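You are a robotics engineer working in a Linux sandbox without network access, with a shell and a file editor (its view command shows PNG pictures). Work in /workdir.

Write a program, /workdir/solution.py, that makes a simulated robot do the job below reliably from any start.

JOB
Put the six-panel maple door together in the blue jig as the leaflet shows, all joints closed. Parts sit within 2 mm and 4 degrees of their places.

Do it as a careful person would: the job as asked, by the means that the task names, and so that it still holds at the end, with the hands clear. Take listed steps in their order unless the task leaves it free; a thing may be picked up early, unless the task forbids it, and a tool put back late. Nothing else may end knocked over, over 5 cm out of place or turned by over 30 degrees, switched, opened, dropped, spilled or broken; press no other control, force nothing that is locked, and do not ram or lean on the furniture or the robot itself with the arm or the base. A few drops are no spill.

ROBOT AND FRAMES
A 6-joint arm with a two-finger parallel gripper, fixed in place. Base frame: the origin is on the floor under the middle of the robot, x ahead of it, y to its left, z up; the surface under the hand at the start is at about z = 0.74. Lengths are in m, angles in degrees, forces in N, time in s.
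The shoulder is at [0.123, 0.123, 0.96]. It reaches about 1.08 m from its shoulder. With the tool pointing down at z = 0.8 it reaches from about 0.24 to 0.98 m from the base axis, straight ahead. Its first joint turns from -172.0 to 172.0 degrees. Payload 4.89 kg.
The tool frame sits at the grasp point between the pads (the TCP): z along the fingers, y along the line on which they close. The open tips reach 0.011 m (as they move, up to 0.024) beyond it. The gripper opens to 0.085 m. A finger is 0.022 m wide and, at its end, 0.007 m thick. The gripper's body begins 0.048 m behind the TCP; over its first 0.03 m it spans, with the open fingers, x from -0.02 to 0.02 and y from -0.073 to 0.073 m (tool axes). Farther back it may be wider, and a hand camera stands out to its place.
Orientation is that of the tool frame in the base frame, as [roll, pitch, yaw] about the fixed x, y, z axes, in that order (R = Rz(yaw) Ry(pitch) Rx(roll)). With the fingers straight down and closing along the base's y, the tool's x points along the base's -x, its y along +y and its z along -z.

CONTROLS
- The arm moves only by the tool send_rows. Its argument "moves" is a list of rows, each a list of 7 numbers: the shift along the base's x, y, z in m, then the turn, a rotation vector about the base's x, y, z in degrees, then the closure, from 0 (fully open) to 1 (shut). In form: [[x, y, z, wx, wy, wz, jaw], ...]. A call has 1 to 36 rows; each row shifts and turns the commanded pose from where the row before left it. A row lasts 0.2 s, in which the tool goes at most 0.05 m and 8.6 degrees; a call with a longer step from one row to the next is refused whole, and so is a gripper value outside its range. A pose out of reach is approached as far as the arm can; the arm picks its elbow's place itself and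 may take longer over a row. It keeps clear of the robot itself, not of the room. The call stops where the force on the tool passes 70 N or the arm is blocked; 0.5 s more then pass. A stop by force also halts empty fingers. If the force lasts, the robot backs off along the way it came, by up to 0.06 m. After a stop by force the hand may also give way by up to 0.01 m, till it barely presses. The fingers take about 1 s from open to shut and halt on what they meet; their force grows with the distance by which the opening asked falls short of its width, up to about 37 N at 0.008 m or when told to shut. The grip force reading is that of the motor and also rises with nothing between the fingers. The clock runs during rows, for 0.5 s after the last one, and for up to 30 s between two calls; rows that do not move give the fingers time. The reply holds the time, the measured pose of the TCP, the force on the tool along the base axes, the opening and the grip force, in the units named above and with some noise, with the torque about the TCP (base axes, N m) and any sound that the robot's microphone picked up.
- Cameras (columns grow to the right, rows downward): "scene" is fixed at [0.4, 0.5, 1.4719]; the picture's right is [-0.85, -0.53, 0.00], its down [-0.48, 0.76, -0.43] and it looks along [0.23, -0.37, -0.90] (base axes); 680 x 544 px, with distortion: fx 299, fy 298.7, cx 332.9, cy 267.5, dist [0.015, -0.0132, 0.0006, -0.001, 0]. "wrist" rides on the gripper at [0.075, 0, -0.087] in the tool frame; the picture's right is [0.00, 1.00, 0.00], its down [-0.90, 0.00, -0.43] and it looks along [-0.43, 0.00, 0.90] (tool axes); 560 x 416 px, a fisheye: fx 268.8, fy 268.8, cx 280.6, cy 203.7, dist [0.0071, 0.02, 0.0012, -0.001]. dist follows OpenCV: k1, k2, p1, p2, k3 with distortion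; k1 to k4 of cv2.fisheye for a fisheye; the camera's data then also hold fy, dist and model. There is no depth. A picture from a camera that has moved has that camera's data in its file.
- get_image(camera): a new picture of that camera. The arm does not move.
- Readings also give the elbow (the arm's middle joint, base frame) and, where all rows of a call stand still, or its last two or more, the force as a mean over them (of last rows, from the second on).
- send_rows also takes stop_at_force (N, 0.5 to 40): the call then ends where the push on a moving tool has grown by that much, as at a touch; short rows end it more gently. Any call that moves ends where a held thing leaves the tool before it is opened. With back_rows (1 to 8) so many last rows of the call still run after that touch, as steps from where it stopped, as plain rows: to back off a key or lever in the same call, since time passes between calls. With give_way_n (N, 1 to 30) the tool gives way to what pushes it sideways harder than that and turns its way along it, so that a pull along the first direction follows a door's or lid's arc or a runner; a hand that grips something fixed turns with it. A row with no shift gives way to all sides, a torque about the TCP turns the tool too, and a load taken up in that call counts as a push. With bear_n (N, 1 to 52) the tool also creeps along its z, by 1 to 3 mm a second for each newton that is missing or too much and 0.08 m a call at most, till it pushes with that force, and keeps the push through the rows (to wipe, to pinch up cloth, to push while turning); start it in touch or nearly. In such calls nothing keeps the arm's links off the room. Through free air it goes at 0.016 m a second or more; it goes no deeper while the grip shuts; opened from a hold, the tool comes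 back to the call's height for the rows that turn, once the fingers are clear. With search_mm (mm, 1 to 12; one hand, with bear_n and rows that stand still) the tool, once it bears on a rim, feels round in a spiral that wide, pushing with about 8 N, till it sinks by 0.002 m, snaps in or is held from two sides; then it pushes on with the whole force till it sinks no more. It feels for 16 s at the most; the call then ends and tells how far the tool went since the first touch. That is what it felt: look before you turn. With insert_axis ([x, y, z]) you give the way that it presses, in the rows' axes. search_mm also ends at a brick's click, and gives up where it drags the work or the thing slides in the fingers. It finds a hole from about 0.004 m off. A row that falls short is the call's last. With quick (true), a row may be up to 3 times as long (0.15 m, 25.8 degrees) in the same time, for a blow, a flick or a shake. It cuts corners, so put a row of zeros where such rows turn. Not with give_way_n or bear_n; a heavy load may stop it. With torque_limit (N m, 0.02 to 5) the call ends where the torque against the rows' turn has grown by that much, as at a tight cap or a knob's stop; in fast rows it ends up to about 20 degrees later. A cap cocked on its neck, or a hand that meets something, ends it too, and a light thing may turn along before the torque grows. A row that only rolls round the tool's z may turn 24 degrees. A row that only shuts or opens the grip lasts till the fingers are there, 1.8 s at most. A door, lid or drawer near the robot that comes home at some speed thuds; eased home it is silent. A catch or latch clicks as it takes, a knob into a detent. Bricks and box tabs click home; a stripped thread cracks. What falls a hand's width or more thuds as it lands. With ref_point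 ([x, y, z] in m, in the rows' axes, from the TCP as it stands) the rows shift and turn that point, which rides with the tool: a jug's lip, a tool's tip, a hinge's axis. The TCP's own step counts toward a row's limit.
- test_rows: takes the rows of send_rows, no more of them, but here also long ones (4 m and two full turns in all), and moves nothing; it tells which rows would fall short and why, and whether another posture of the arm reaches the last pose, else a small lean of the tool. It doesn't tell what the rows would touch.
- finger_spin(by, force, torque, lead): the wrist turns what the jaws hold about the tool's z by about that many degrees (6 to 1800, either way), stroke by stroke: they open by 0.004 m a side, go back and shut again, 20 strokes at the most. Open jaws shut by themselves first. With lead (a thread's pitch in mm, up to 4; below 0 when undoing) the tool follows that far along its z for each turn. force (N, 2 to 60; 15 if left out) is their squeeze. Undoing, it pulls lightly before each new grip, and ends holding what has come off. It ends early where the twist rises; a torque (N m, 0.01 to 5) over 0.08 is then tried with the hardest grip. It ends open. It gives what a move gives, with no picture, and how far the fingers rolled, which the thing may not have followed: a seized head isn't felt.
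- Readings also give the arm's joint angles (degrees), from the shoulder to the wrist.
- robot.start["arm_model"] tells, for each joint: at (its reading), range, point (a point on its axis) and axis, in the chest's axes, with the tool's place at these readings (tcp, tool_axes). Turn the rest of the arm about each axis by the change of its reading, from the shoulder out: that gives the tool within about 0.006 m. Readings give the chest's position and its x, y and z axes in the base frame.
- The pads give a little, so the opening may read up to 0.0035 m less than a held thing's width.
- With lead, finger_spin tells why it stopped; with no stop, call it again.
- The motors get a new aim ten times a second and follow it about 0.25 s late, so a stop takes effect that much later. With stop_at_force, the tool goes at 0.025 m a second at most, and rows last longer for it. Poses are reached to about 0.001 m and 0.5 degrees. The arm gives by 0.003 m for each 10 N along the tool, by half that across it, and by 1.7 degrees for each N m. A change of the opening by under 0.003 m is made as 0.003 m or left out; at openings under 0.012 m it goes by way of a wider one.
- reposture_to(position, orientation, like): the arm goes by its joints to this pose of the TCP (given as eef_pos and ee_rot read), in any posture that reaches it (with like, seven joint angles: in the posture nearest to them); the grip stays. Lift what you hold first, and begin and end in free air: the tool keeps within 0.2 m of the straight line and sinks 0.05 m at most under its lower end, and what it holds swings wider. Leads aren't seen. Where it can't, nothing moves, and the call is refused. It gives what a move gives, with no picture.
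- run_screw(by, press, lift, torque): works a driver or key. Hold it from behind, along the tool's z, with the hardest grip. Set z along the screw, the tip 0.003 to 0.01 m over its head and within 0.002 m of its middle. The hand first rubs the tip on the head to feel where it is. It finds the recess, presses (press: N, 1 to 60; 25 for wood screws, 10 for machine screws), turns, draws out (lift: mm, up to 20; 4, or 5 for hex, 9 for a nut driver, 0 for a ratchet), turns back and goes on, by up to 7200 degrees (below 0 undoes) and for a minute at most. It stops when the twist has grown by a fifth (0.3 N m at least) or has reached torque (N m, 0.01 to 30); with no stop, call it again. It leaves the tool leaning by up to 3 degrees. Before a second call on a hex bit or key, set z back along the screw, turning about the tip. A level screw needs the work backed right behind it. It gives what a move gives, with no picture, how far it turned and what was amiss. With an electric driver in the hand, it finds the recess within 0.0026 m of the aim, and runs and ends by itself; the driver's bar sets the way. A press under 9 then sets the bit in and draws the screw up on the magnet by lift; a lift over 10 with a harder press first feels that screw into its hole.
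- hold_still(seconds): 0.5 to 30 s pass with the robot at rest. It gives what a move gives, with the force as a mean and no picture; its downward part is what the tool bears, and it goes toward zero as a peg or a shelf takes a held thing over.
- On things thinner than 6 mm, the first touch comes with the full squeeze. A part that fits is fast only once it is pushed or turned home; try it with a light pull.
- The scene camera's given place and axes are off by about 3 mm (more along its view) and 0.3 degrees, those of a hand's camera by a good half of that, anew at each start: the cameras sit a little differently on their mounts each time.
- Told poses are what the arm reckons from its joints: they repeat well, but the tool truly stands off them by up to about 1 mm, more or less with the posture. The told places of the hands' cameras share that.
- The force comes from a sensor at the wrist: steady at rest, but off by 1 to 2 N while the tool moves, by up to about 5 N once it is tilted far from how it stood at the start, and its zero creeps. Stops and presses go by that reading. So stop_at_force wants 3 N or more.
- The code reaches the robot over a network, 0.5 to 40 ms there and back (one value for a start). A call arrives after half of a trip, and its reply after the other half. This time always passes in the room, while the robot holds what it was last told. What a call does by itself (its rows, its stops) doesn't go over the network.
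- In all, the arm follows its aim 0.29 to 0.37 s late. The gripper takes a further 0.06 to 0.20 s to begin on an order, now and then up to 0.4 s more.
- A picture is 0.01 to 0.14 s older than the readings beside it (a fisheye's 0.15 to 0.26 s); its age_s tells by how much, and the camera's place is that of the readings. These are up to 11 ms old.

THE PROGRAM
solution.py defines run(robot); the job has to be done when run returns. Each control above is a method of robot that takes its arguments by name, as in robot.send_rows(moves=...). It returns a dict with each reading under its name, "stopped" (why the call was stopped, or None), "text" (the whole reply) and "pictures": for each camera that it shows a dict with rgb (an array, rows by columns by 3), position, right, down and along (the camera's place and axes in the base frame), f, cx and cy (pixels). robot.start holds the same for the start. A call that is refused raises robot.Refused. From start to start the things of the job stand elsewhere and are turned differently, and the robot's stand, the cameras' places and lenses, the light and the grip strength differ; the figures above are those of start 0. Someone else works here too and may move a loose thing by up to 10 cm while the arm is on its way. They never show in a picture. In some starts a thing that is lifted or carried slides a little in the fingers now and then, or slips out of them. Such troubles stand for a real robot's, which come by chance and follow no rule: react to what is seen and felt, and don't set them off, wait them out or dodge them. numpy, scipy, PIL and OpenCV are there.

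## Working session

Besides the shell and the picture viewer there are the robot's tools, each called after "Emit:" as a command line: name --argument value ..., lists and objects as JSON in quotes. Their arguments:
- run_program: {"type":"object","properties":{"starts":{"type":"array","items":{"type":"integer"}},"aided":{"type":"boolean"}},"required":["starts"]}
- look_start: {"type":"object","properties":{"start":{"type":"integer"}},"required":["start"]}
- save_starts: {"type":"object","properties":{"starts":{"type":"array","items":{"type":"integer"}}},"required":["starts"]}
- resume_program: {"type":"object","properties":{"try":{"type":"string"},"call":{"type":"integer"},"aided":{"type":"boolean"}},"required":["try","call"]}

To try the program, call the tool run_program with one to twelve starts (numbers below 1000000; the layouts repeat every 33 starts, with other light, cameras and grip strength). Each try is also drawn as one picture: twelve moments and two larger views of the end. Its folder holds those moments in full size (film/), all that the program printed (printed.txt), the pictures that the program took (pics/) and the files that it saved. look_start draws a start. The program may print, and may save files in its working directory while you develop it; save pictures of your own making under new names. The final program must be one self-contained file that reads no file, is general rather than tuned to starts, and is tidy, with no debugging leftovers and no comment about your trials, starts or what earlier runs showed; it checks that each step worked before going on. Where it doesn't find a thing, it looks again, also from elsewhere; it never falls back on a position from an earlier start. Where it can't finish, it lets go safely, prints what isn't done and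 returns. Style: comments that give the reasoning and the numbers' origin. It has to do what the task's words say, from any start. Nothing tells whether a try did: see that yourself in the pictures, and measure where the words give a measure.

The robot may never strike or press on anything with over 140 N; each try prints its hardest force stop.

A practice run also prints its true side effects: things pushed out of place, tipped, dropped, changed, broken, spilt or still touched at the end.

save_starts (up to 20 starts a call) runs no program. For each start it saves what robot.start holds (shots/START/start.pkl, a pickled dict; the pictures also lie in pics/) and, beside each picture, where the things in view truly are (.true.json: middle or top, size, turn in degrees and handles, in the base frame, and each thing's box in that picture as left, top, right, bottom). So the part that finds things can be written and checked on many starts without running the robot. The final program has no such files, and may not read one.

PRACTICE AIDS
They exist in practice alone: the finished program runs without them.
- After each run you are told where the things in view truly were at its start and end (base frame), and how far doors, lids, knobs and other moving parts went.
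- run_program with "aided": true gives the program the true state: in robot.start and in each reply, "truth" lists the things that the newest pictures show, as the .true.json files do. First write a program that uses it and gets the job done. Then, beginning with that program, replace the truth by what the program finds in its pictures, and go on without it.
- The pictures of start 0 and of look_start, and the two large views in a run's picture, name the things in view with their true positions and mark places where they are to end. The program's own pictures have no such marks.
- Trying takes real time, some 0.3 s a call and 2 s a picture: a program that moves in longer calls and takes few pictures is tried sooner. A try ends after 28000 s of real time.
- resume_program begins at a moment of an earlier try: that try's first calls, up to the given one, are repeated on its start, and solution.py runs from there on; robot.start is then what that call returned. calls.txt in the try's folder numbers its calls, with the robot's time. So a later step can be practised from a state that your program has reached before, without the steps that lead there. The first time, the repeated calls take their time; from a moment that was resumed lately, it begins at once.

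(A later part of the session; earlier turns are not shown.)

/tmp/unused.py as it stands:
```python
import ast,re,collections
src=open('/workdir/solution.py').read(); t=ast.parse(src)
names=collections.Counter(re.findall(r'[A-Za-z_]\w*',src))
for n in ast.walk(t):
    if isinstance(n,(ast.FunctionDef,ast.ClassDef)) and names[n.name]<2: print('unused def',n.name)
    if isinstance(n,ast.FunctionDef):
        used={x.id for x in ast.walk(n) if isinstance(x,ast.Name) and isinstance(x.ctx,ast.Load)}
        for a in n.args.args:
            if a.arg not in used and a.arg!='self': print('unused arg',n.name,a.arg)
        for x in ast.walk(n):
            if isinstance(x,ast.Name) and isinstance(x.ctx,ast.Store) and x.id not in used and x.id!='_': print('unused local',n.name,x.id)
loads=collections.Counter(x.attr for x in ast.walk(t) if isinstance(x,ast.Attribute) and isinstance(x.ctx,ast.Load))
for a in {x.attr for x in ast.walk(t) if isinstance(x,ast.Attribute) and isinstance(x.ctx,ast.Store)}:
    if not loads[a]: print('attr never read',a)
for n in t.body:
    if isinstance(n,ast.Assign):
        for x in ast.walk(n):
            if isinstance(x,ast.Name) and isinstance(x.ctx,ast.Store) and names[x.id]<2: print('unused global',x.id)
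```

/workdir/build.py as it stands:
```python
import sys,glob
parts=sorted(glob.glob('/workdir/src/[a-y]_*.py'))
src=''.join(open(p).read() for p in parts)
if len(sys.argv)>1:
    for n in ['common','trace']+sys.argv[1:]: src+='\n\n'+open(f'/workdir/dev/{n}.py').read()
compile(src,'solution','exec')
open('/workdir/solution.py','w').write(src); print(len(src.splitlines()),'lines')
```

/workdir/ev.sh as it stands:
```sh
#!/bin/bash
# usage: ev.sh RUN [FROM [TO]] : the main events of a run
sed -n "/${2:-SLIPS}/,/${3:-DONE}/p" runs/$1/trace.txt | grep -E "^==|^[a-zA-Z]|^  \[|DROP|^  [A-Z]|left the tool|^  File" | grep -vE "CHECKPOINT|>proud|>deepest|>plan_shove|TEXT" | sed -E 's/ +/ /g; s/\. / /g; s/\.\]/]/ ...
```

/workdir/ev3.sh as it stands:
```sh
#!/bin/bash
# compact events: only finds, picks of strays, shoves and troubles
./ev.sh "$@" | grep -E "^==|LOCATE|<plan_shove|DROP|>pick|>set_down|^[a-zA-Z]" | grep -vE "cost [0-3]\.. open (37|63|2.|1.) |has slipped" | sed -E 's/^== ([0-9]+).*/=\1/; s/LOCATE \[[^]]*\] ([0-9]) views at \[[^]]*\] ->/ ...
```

Emit:
run_program --starts '[408,415,416,417,418,419,420,421,422,423,424,425]' --aided true

```text
start 408: the program ran to its end; ended at 1079 s after 588 calls; force stops 0; side effects: none; picture: runs/042_start408/film.png
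truly, at the start (base frame, m): maple stile middle [0.62, 0.199, 0.762], turned -86.0 degrees; maple stile middle [0.536, 0.197, 0.762], turned -86.0 degrees; end rail middle [0.536, 0.601, 0.749], turned 3.0 degrees; middle rail middle [0.614, 0.614, 0.749], turned -6.0 degrees; middle rail middle [0.709, 0.601, 0.749], turned -12.0 degrees; end rail middle [0.815, 0.638, 0.749], turned -12.0 degrees; door panel middle [0.511, -0.123, 0.79], turned -105.0 degrees; door panel middle [0.549, -0.133, 0.79], turned -105.0 degrees; door panel middle [0.588, -0.143, 0.79], turned -105.0 degrees; door panel middle [0.627, -0.153, 0.79], turned -105.0 degrees; door panel middle [0.665, -0.163, 0.79], turned -105.0 degrees; door panel middle [0.704, -0.174, 0.79], turned -105.0 degrees; maple muntin middle [0.917, -0.01, 0.755], turned 164.0 degrees; maple muntin middle [0.789, -0.304, 0.755], turned 55.0 degrees; maple muntin middle [0.656, -0.267, 0.755], turned 4.0 degrees
truly, at the end (base frame, m): maple stile middle [0.74, 0.199, 0.774], turned -90.0 degrees; maple stile middle [0.74, 0.199, 0.979], turned -90.0 degrees; end rail middle [0.74, 0.417, 0.877], turned -90.0 degrees; middle rail middle [0.74, 0.272, 0.877], turned 90.0 degrees; middle rail middle [0.74, 0.127, 0.877], turned 90.0 degrees; end rail middle [0.74, -0.018, 0.877], turned 90.0 degrees; door panel middle [0.74, 0.345, 0.924], turned -90.0 degrees; door panel middle [0.74, 0.199, 0.924], turned -90.0 degrees; door panel middle [0.74, 0.054, 0.924], turned -90.0 degrees; door panel middle [0.74, 0.344, 0.829], turned -90.0 degrees; door panel middle [0.74, 0.2, 0.829], turned -90.0 degrees; door panel middle [0.74, 0.054, 0.829], turned -90.0 degrees; maple muntin middle [0.74, 0.2, 0.876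], turned 90.0 degrees; maple muntin middle [0.74, 0.344, 0.876], turned 90.0 degrees; maple muntin middle [0.74, 0.054, 0.876], turned -90.0 degrees
a rail is not where it was; trying again
DONE

start 415: the program ran to its end; ended at 1179 s after 613 calls; force stops 0; side effects: none; picture: runs/042_start415/film.png
truly, at the start (base frame, m): 
truly, at the end (base frame, m): maple stile middle [0.84, 0.1, 0.774], turned -90.0 degrees; maple stile middle [0.84, 0.101, 0.979], turned -90.0 degrees; end rail middle [0.84, -0.117, 0.877], turned 90.0 degrees; middle rail middle [0.84, 0.173, 0.877], turned 90.0 degrees; middle rail middle [0.84, 0.028, 0.877], turned 90.0 degrees; end rail middle [0.84, 0.318, 0.877], turned -90.0 degrees; door panel middle [0.839, 0.245, 0.924], turned -90.0 degrees; door panel middle [0.84, 0.1, 0.924], turned -90.0 degrees; door panel middle [0.84, -0.044, 0.924], turned -90.0 degrees; door panel middle [0.84, 0.245, 0.829], turned -90.0 degrees; door panel middle [0.84, 0.101, 0.829], turned -90.0 degrees; door panel middle [0.84, -0.045, 0.829], turned -90.0 degrees; maple muntin middle [0.84, 0.246, 0.876], turned 90.0 degrees; maple muntin middle [0.84, 0.1, 0.876], turned -90.0 degrees; maple muntin middle [0.84, -0.045, 0.876], turned -90.0 degrees
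DONE

start 416: the program ran to its end; ended at 1008 s after 570 calls; force stops 0; side effects: none; picture: runs/042_start416/film.png
truly, at the start (base frame, m): maple stile middle [0.555, 0.237, 0.762], turned -87.0 degrees; maple stile middle [0.495, 0.208, 0.762], turned -89.0 degrees; end rail middle [0.477, 0.608, 0.749], turned -8.0 degrees; middle rail middle [0.563, 0.629, 0.749], turned 2.0 degrees; middle rail middle [0.651, 0.651, 0.749], turned 7.0 degrees; end rail middle [0.743, 0.616, 0.749], turned -2.0 degrees; door panel middle [0.452, -0.208, 0.79], turned -92.0 degrees; door panel middle [0.492, -0.21, 0.79], turned -92.0 degrees; door panel middle [0.532, -0.211, 0.79], turned -92.0 degrees; door panel middle [0.572, -0.213, 0.79], turned -92.0 degrees; door panel middle [0.612, -0.215, 0.79], turned -92.0 degrees; door panel middle [0.651, -0.216, 0.79], turned -92.0 degrees; maple muntin middle [0.951, -0.059, 0.755], turned -156.0 degrees; maple muntin middle [0.446, -0.008, 0.755], turned 90.0 degrees; maple muntin middle [0.889, -0.268, 0.755], turned 140.0 degrees; panel holder middle [0.552, -0.212, 0.752], turned -92.0 degrees
truly, at the end (base frame, m): maple stile middle [0.69, 0.2, 0.774], turned -90.0 degrees; maple stile middle [0.69, 0.2, 0.979], turned -90.0 degrees; end rail middle [0.69, 0.418, 0.877], turned -90.0 degrees; middle rail middle [0.69, 0.273, 0.877], turned 90.0 degrees; middle rail middle [0.69, 0.128, 0.877], turned 90.0 degrees; end rail middle [0.69, -0.017, 0.877], turned 90.0 degrees; door panel middle [0.69, 0.346, 0.924], turned -90.0 degrees; door panel middle [0.69, 0.201, 0.924], turned -90.0 degrees; door panel middle [0.69, 0.056, 0.924], turned -90.0 degrees; door panel middle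 [0.69, 0.346, 0.829], turned -90.0 degrees; door panel middle [0.69, 0.201, 0.829], turned -90.0 degrees; door panel middle [0.69, 0.055, 0.829], turned -90.0 degrees; maple muntin middle [0.69, 0.056, 0.876], turned -90.0 degrees; maple muntin middle [0.69, 0.346, 0.876], turned 90.0 degrees; maple muntin middle [0.69, 0.201, 0.876], turned 90.0 degrees
DONE

start 417: the program ran to its end; ended at 1179 s after 601 calls; force stops 0; side effects: none; picture: runs/042_start417/film.png
truly, at the start (base frame, m): maple stile middle [0.583, 0.105, 0.762], turned -88.0 degrees; maple stile middle [0.693, 0.106, 0.762], turned -93.0 degrees; end rail middle [0.619, 0.555, 0.749], turned -10.0 degrees; middle rail middle [0.723, 0.492, 0.749], turned -6.0 degrees; middle rail middle [0.836, 0.547, 0.749], turned -2.0 degrees; end rail middle [0.911, 0.519, 0.749], turned 3.0 degrees; door panel middle [0.678, -0.332, 0.79], turned -67.0 degrees; door panel middle [0.715, -0.316, 0.79], turned -67.0 degrees; door panel middle [0.752, -0.3, 0.79], turned -67.0 degrees; door panel middle [0.788, -0.284, 0.79], turned -67.0 degrees; door panel middle [0.825, -0.268, 0.79], turned -67.0 degrees; door panel middle [0.862, -0.252, 0.79], turned -67.0 degrees; maple muntin middle [0.643, -0.492, 0.755], turned -145.0 degrees; maple muntin middle [0.917, -0.475, 0.755], turned -124.0 degrees; maple muntin middle [0.996, -0.299, 0.755], turned 67.0 degrees
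truly, at the end (base frame, m): maple stile middle [0.84, 0.101, 0.774], turned -90.0 degrees; maple stile middle [0.839, 0.1, 0.979], turned -90.0 degrees; end rail middle [0.839, 0.318, 0.877], turned -90.0 degrees; middle rail middle [0.84, 0.173, 0.877], turned 90.0 degrees; middle rail middle [0.84, 0.028, 0.877], turned 90.0 degrees; end rail middle [0.84, -0.117, 0.877], turned 90.0 degrees; door panel middle [0.839, 0.246, 0.924], turned -90.0 degrees; door panel middle [0.84, 0.1, 0.924], turned -90.0 degrees; door panel middle [0.84, -0.045, 0.924], turned -90.0 degrees; door panel middle [0.84, 0.246, 0.829], turned -90.0 degrees; door panel middle [0.84, 0.1, 0.829], turned -90.0 degrees; door panel middle [0.84, -0.044, 0.829], turned -90.0 degrees; maple muntin middle [0.84, 0.246, 0.876], turned -90.0 degrees; maple muntin middle [0.84, 0.101, 0.876], turned -90.0 degrees; maple muntin middle [0.84, -0.045, 0.876], turned 90.0 degrees
DONE

start 418: the program ran to its end; ended at 1094 s after 596 calls; force stops 0; side effects: none; picture: runs/042_start418/film.png
truly, at the start (base frame, m): maple stile middle [0.394, 0.451, 0.762], turned -47.0 degrees; maple stile middle [0.35, 0.299, 0.762], turned -46.0 degrees; end rail middle [0.091, 0.597, 0.749], turned 52.0 degrees; middle rail middle [0.113, 0.689, 0.749], turned 50.0 degrees; middle rail middle [0.166, 0.774, 0.749], turned 44.0 degrees; end rail middle [0.234, 0.798, 0.749], turned 44.0 degrees; door panel middle [0.621, 0.109, 0.79], turned -43.0 degrees; door panel middle [0.648, 0.139, 0.79], turned -43.0 degrees; door panel middle [0.676, 0.168, 0.79], turned -43.0 degrees; door panel middle [0.703, 0.197, 0.79], turned -43.0 degrees; door panel middle [0.73, 0.227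, 0.79], turned -43.0 degrees; door panel middle [0.757, 0.256, 0.79], turned -43.0 degrees; maple muntin middle [0.737, 0.54, 0.755], turned -109.0 degrees; maple muntin middle [0.729, -0.038, 0.755], turned -26.0 degrees; maple muntin middle [0.859, 0.066, 0.755], turned -94.0 degrees; panel holder middle [0.689, 0.183, 0.752], turned -43.0 degrees
truly, at the end (base frame, m): maple stile middle [0.488, 0.488, 0.774], turned -45.0 degrees; maple stile middle [0.488, 0.489, 0.979], turned -45.0 degrees; end rail middle [0.334, 0.642, 0.877], turned -45.0 degrees; middle rail middle [0.436, 0.54, 0.877], turned -45.0 degrees; middle rail middle [0.539, 0.437, 0.877], turned 135.0 degrees; end rail middle [0.642, 0.335, 0.877], turned 135.0 degrees; door panel middle [0.385, 0.59, 0.924], turned -45.0 degrees; door panel middle [0.488, 0.489, 0.924], turned -45.0 degrees; door panel middle [0.591, 0.386, 0.924], turned -45.0 degrees; door panel middle [0.385, 0.591, 0.829], turned -45.0 degrees; door panel middle [0.487, 0.489, 0.829], turned -45.0 degrees; door panel middle [0.591, 0.386, 0.829], turned -45.0 degrees; maple muntin middle [0.591, 0.386, 0.876], turned -45.0 degrees; maple muntin middle [0.385, 0.591, 0.876], turned -45.0 degrees; maple muntin middle [0.488, 0.488, 0.876], turned -45.0 degrees
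DONE

start 419: the program ran to its end; ended at 1061 s after 575 calls; force stops 0; side effects: none; picture: runs/042_start419/film.png
truly, at the start (base frame, m): 
truly, at the end (base frame, m): maple stile middle [0.79, 0.1, 0.774], turned -90.0 degrees; maple stile middle [0.79, 0.101, 0.979], turned -90.0 degrees; end rail middle [0.79, 0.318, 0.877], turned -90.0 degrees; middle rail middle [0.79, 0.173, 0.877], turned 90.0 degrees; middle rail middle [0.789, 0.028, 0.877], turned 90.0 degrees; end rail middle [0.789, -0.117, 0.877], turned 90.0 degrees; door panel middle [0.79, 0.246, 0.924], turned -90.0 degrees; door panel middle [0.79, 0.101, 0.924], turned -90.0 degrees; door panel middle [0.789, -0.044, 0.924], turned -90.0 degrees; door panel middle [0.79, 0.246, 0.829], turned -90.0 degrees; door panel middle [0.79, 0.101, 0.829], turned -90.0 degrees; door panel middle [0.79, -0.045, 0.829], turned -90.0 degrees; maple muntin middle [0.789, -0.044, 0.876], turned -90.0 degrees; maple muntin middle [0.79, 0.246, 0.876], turned 90.0 degrees; maple muntin middle [0.79, 0.101, 0.876], turned -90.0 degrees
DONE

start 420: the program ran to its end; ended at 1142 s after 595 calls; force stops 0; side effects: none; picture: runs/042_start420/film.png
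truly, at the start (base frame, m): 
truly, at the end (base frame, m): maple stile middle [0.74, 0.149, 0.774], turned -90.0 degrees; maple stile middle [0.74, 0.149, 0.979], turned -90.0 degrees; end rail middle [0.74, 0.367, 0.877], turned -90.0 degrees; middle rail middle [0.74, 0.222, 0.877], turned 90.0 degrees; middle rail middle [0.74, 0.077, 0.877], turned 90.0 degrees; end rail middle [0.74, -0.068, 0.877], turned 90.0 degrees; door panel middle [0.74, 0.294, 0.924], turned -90.0 degrees; door panel middle [0.74, 0.149, 0.924], turned -90.0 degrees; door panel middle [0.74, 0.005, 0.924], turned -90.0 degrees; door panel middle [0.74, 0.293, 0.829], turned -90.0 degrees; door panel middle [0.74, 0.149, 0.829], turned 90.0 degrees; door panel middle [0.74, 0.004, 0.829], turned -90.0 degrees; maple muntin middle [0.74, 0.149, 0.876], turned -90.0 degrees; maple muntin middle [0.74, 0.294, 0.876], turned 90.0 degrees; maple muntin middle [0.74, 0.004, 0.876], turned 90.0 degrees
a rail is not where it was; trying again
DONE

start 421: the program ran to its end; ended at 1473 s after 713 calls; force stops 0; side effects: none; picture: runs/042_start421/film.png
truly, at the start (base frame, m): maple stile middle [0.697, 0.171, 0.762], turned -88.0 degrees; maple stile middle [0.618, 0.199, 0.762], turned -96.0 degrees; end rail middle [0.625, 0.564, 0.749], turned -4.0 degrees; middle rail middle [0.716, 0.611, 0.749], turned -11.0 degrees; middle rail middle [0.815, 0.572, 0.749], turned 0.0 degrees; end rail middle [0.902, 0.612, 0.749], turned 10.0 degrees; door panel middle [0.611, -0.177, 0.79], turned -99.0 degrees; door panel middle [0.651, -0.183, 0.79], turned -99.0 degrees; door panel middle [0.69, -0.189, 0.79], turned -99.0 degrees; door panel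 middle [0.73, -0.195, 0.79], turned -99.0 degrees; door panel middle [0.769, -0.201, 0.79], turned -99.0 degrees; door panel middle [0.809, -0.207, 0.79], turned -99.0 degrees; maple muntin middle [0.898, -0.358, 0.755], turned 104.0 degrees; maple muntin middle [0.642, -0.4, 0.755], turned -45.0 degrees; maple muntin middle [0.921, -0.165, 0.755], turned 169.0 degrees; panel holder middle [0.71, -0.192, 0.752], turned -99.0 degrees
truly, at the end (base frame, m): maple stile middle [0.84, 0.15, 0.774], turned -90.0 degrees; maple stile middle [0.84, 0.15, 0.979], turned -90.0 degrees; end rail middle [0.84, -0.068, 0.877], turned 90.0 degrees; middle rail middle [0.84, 0.222, 0.877], turned 90.0 degrees; middle rail middle [0.84, 0.077, 0.877], turned 90.0 degrees; end rail middle [0.84, 0.367, 0.877], turned -90.0 degrees; door panel middle [0.839, 0.294, 0.924], turned -90.0 degrees; door panel middle [0.84, 0.149, 0.924], turned -90.0 degrees; door panel middle [0.84, 0.005, 0.924], turned -90.0 degrees; door panel middle [0.84, 0.295, 0.829], turned -90.0 degrees; door panel middle [0.84, 0.15, 0.829], turned -90.0 degrees; door panel middle [0.84, 0.004, 0.829], turned -90.0 degrees; maple muntin middle [0.84, 0.005, 0.876], turned 90.0 degrees; maple muntin middle [0.84, 0.294, 0.876], turned -90.0 degrees; maple muntin middle [0.84, 0.15, 0.876], turned 90.0 degrees
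the part has slipped out of the fingers; trying again
the part has slipped out of the fingers; trying again
DONE

start 422: the program ran to its end; ended at 1049 s after 577 calls; force stops 0; side effects: none; picture: runs/042_start422/film.png
truly, at the start (base frame, m): maple stile middle [0.602, 0.231, 0.762], turned -91.0 degrees; maple stile middle [0.509, 0.277, 0.762], turned -85.0 degrees; end rail middle [0.547, 0.704, 0.749], turned 0.0 degrees; middle rail middle [0.615, 0.652, 0.749], turned 2.0 degrees; middle rail middle [0.728, 0.685, 0.749], turned 12.0 degrees; end rail middle [0.828, 0.698, 0.749], turned -6.0 degrees; door panel middle [0.578, -0.122, 0.79], turned -101.0 degrees; door panel middle [0.617, -0.13, 0.79], turned -101.0 degrees; door panel middle [0.656, -0.138, 0.79], turned -101.0 degrees; door panel middle [0.695, -0.145, 0.79], turned -101.0 degrees; door panel middle [0.735, -0.153, 0.79], turned -101.0 degrees; door panel middle [0.774, -0.16, 0.79], turned -101.0 degrees; maple muntin middle [0.868, -0.131, 0.755], turned -130.0 degrees; maple muntin middle [0.552, -0.308, 0.755], turned 82.0 degrees; maple muntin middle [0.829, -0.279, 0.755], turned -2.0 degrees; panel holder middle [0.676, -0.141, 0.752], turned -101.0 degrees
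truly, at the end (base frame, m): maple stile middle [0.74, 0.249, 0.774], turned -90.0 degrees; maple stile middle [0.74, 0.249, 0.979], turned -90.0 degrees; end rail middle [0.74, 0.466, 0.877], turned -90.0 degrees; middle rail middle [0.74, 0.322, 0.877], turned 90.0 degrees; middle rail middle [0.74, 0.176, 0.877], turned 90.0 degrees; end rail middle [0.74, 0.032, 0.877], turned 90.0 degrees; door panel middle [0.74, 0.394, 0.924], turned -90.0 degrees; door panel middle [0.74, 0.249, 0.924], turned -90.0 degrees; door panel middle [0.74, 0.104, 0.924], turned -90.0 degrees; door panel middle [0.74, 0.394, 0.829], turned -90.0 degrees; door panel middle [0.74, 0.248, 0.829], turned -90.0 degrees; door panel middle [0.74, 0.104, 0.829], turned -90.0 degrees; maple muntin middle [0.74, 0.104, 0.876], turned -90.0 degrees; maple muntin middle [0.74, 0.394, 0.876], turned 90.0 degrees; maple muntin middle [0.74, 0.249, 0.876], turned 90.0 degrees
DONE

start 423: the program ran to its end; ended at 991 s after 560 calls; force stops 0; side effects: none; picture: runs/042_start423/film.png
truly, at the start (base frame, m): maple stile middle [0.617, 0.141, 0.762], turned -90.0 degrees; maple stile middle [0.556, 0.2, 0.762], turned -93.0 degrees; end rail middle [0.476, 0.599, 0.749], turned 12.0 degrees; middle rail middle [0.563, 0.581, 0.749], turned 3.0 degrees; middle rail middle [0.647, 0.547, 0.749], turned 0.0 degrees; end rail middle [0.73, 0.555, 0.749], turned -9.0 degrees; door panel middle [0.496, -0.201, 0.79], turned -108.0 degrees; door panel middle [0.534, -0.213, 0.79], turned -108.0 degrees; door panel middle [0.572, -0.226, 0.79], turned -108.0 degrees; door panel middle [0.61, -0.238, 0.79], turned -108.0 degrees; door panel middle [0.648, -0.251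, 0.79], turned -108.0 degrees; door panel middle [0.686, -0.263, 0.79], turned -108.0 degrees; maple muntin middle [0.836, 0.037, 0.755], turned 9.0 degrees; maple muntin middle [0.676, -0.426, 0.755], turned 14.0 degrees; maple muntin middle [0.775, -0.162, 0.755], turned 102.0 degrees
truly, at the end (base frame, m): maple stile middle [0.69, 0.15, 0.774], turned -90.0 degrees; maple stile middle [0.69, 0.15, 0.979], turned -90.0 degrees; end rail middle [0.69, 0.368, 0.877], turned -90.0 degrees; middle rail middle [0.69, 0.223, 0.877], turned 90.0 degrees; middle rail middle [0.69, 0.077, 0.877], turned 90.0 degrees; end rail middle [0.689, -0.068, 0.877], turned 90.0 degrees; door panel middle [0.69, 0.295, 0.924], turned -90.0 degrees; door panel middle [0.69, 0.15, 0.924], turned -90.0 degrees; door panel middle [0.69, 0.005, 0.924], turned -90.0 degrees; door panel middle [0.69, 0.295, 0.829], turned -90.0 degrees; door panel middle [0.69, 0.15, 0.829], turned -90.0 degrees; door panel middle [0.69, 0.005, 0.829], turned -90.0 degrees; maple muntin middle [0.69, 0.005, 0.876], turned 90.0 degrees; maple muntin middle [0.69, 0.15, 0.876], turned 90.0 degrees; maple muntin middle [0.69, 0.295, 0.876], turned -90.0 degrees
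DONE

start 424: the program ran to its end; ended at 974 s after 543 calls; force stops 0; side effects: none; picture: runs/042_start424/film.png
truly, at the start (base frame, m): maple stile middle [0.62, 0.235, 0.762], turned -96.0 degrees; maple stile middle [0.535, 0.241, 0.762], turned -93.0 degrees; end rail middle [0.505, 0.639, 0.749], turned 2.0 degrees; middle rail middle [0.611, 0.661, 0.749], turned 13.0 degrees; middle rail middle [0.729, 0.633, 0.749], turned 2.0 degrees; end rail middle [0.825, 0.544, 0.749], turned 0.0 degrees; door panel middle [0.58, -0.187, 0.79], turned -95.0 degrees; door panel middle [0.62, -0.191, 0.79], turned -95.0 degrees; door panel middle [0.66, -0.194, 0.79], turned -95.0 degrees; door panel middle [0.7, -0.197, 0.79], turned -95.0 degrees; door panel middle [0.74, -0.2, 0.79], turned -95.0 degrees; door panel middle [0.779, -0.203, 0.79], turned -95.0 degrees; maple muntin middle [0.843, -0.009, 0.755], turned 122.0 degrees; maple muntin middle [0.633, -0.36, 0.755], turned 35.0 degrees; maple muntin middle [0.543, -0.049, 0.755], turned -20.0 degrees
truly, at the end (base frame, m): maple stile middle [0.74, 0.199, 0.774], turned -90.0 degrees; maple stile middle [0.74, 0.199, 0.979], turned -90.0 degrees; end rail middle [0.741, 0.417, 0.877], turned -90.0 degrees; middle rail middle [0.74, 0.272, 0.877], turned 90.0 degrees; middle rail middle [0.74, 0.127, 0.877], turned 90.0 degrees; end rail middle [0.739, -0.018, 0.877], turned 90.0 degrees; door panel middle [0.74, 0.344, 0.924], turned -90.0 degrees; door panel middle [0.74, 0.199, 0.924], turned -90.0 degrees; door panel middle [0.739, 0.055, 0.924], turned -90.0 degrees; door panel middle [0.74, 0.344, 0.829], turned -90.0 degrees; door panel middle [0.74,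 0.2, 0.829], turned -90.0 degrees; door panel middle [0.74, 0.055, 0.829], turned -90.0 degrees; maple muntin middle [0.74, 0.054, 0.876], turned 90.0 degrees; maple muntin middle [0.74, 0.2, 0.876], turned 90.0 degrees; maple muntin middle [0.74, 0.344, 0.876], turned -90.0 degrees
DONE

start 425: the program ran to its end; ended at 1089 s after 579 calls; force stops 0; side effects: none; picture: runs/042_start425/film.png
truly, at the start (base frame, m): 
truly, at the end (base frame, m): maple stile middle [0.74, 0.1, 0.774], turned -90.0 degrees; maple stile middle [0.74, 0.1, 0.979], turned -90.0 degrees; end rail middle [0.74, 0.317, 0.877], turned -90.0 degrees; middle rail middle [0.74, 0.172, 0.877], turned -90.0 degrees; middle rail middle [0.739, 0.028, 0.877], turned 90.0 degrees; end rail middle [0.74, -0.118, 0.877], turned 90.0 degrees; door panel middle [0.74, 0.245, 0.924], turned -90.0 degrees; door panel middle [0.74, 0.1, 0.924], turned -90.0 degrees; door panel middle [0.74, -0.045, 0.924], turned -90.0 degrees; door panel middle [0.74, 0.245, 0.829], turned -90.0 degrees; door panel middle [0.74, 0.1, 0.829], turned -90.0 degrees; door panel middle [0.739, -0.044, 0.829], turned -90.0 degrees; maple muntin middle [0.74, 0.1, 0.876], turned 90.0 degrees; maple muntin middle [0.739, -0.045, 0.876], turned 90.0 degrees; maple muntin middle [0.74, 0.245, 0.876], turned -90.0 degrees
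DONE
```

```bash
cd /workdir && python3 build.py && python3 /tmp/unused.py; awk 'length>120' solution.py; grep -c truth solution.py; grep -n "open(\|pickle\|^import \|^from \|print(" solution.py; diff solution_041.py solution.py; cp solution.py solution_043.py; rm -rf src_043; cp -r src src_043; md5sum solution.py; ls runs | sed 's/.*start//' | sort -n | uniq | tail -30 | tr '\n' ' '
```

```text
2276 lines
0
9:import contextlib
10:import functools
11:import itertools
13:import cv2
14:import numpy as np
15:from scipy.ndimage import maximum_filter
16:from scipy.spatial.transform import Rotation
2243:                print(f"{trouble}; trying again")
2272:        print("The door is together, and each part was seen to be home.")
2275:        print(f"Given up: {trouble}. Not done: {', '.join(left)}.")
1073a1074,1077
>     def by_holder(self, panel):
>         """Whether a panel is in a known slot of the holder or in the next one."""
>         return any(clearance(panel.blocks(), share) < 0.03 for share in self.holder)
> 
1080c1084
<             for _, view, part in sorted(found, key=lambda c: -c[0]):
---
>             for _, view, part in sorted(found, key=lambda c: -c[0]) * (1 + (rest is IN_HOLDER)):
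1085,1089c1089,1098
<                 if self.confirm(part, view, 14 * MM) and clearance(part.blocks(), taken) > -2 * MM:
<                     self.parts.append(part)
<                     self.note_grooves(part, views)
<                     if rest is IN_HOLDER:
<                         self.note_holder(part)
---
>                 if not self.confirm(part, view, 14 * MM) or clearance(part.blocks(), taken) < -2 * MM:
>                     continue
>                 if rest is IN_HOLDER:
>                     # A line on the leaflet can pass for a panel's edge. So a faint match counts only in the
>                     # holder, and gets a second turn when more of that is known.
>                     if not self.by_holder(part) and self.rest_fit(part, view).score < 0.8:
>                         continue
>                     self.note_holder(part)
>                 self.parts.append(part)
>                 self.note_grooves(part, views)
1281,1286c1290,1293
<         slotted = lifted(square, IN_HOLDER.middle - PANEL.half[2])
<         if shape is PANEL and abs(T[2, 2]) > 0.9 and shape.offset(slotted, T) < 2.5 * MM and any(
<                 clearance(blocks(shape.hull, T), share) < 0.03 for share in self.holder):
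<             part = Part(shape, slotted)
<             self.note_holder(part)
<             return part
---
>         slotted = Part(shape, lifted(square, IN_HOLDER.middle - PANEL.half[2]))
>         if shape is PANEL and abs(T[2, 2]) > 0.9 and shape.offset(slotted.T, T) < 2.5 * MM and self.by_holder(slotted):
>             self.note_holder(slotted)
>             return slotted
1812,1817c1819,1823
<         arm.line(over(0.03), still=2)
<         self.verify(part, self.look(), expected)
<         if width > 0.08:
<             reached = self.straddle(part, over(0))
<         else:
<             reached = arm.line(over(0), step=0.004, still=1, stop_at_force=6)
---
>         reached = arm.line(over(0.03), step=0.005, still=2, stop_at_force=6)
>         if reached:
>             self.verify(part, self.look(), expected)
>             reached = (self.straddle(part, over(0)) if width > 0.08
>                        else arm.line(over(0), step=0.004, still=1, stop_at_force=6))
2224c2230
<         mishaps = []
---
>         mishaps, self.fumbles = [], 0
2228a2235,2237
>                 if self.parts and mishaps and mishaps.count(mishaps[-1]) == 3:      # what is known may be wrong
>                     for view in self.tour(0.05):
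>                         self.review(view)
2240c2249,2250
<                 self.keep_at(self.fetch_muntins)
---
>                 with contextlib.suppress(*MISHAPS):     # there may yet be a way to them later
>                     self.keep_at(self.fetch_muntins)
e2f356c596de119b873356a5d6fdd5f4  solution.py
270 271 274 275 276 278 279 307 404 405 406 407 408 409 410 411 412 413 414 415 416 417 418 419 420 421 422 423 424 425 
```

```bash
cd /workdir && ./ev3.sh 042_start408 "== 0" | cut -c1-220 | head -12; grep -m2 -n "missing" runs/042_start408/trace.txt | cut -c1-200; echo; ./ev3.sh 042_start421 "== 0" | cut -c1-260 | head -20
```

```text
=0 =1 >pick muntin [-467 84 15] up [0 0 1] cost 3.7 open 33 z [0.06 -0.76 -0.64] y [1 0.07 0 ] >set_down [-475 150 15] up [0 0 1]
a rail is not where it was
[92] L4 rail [479 -122 9] up [0 1 0] level =2 =3 =4 =5 =6 =7 =8 >pick muntin [-475 150 15] up [0 0 1] cost 1.2 open 33 z [0 0 -1] y [1 0.07 0 ] =9 =10 =11 =12 =13 =14
DONE
18:   missing [] mount [ 2.15  1.83 -1.3 ][-0.36 -0.03  0.09] [739.8 199.6 739.8]

=0 =1
[78] L3 None
[90] L5 rail [-188 130 9] up [0 1 0] level =2 =3 =4 SHOVE [460 -58 46] up [-0.57 0 -0.82] [-25. 148. 0] True
[202] L4 rail [441 77 10] up [0 -1 0] level SHOVE [441 75 46] up [-0.34 0 -0.94] [-21. 46. 0] True
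[224] L5 rail [420 117 10] up [0 1 0] level >set_down [200 125 10] up [0 -1 0] =5 =6 =7
[360] L3 None
[369] L4 panel [-123 72 42] up [0 0 1] level =8 =9 =10 =11 =12 =13 =14
DONE
```

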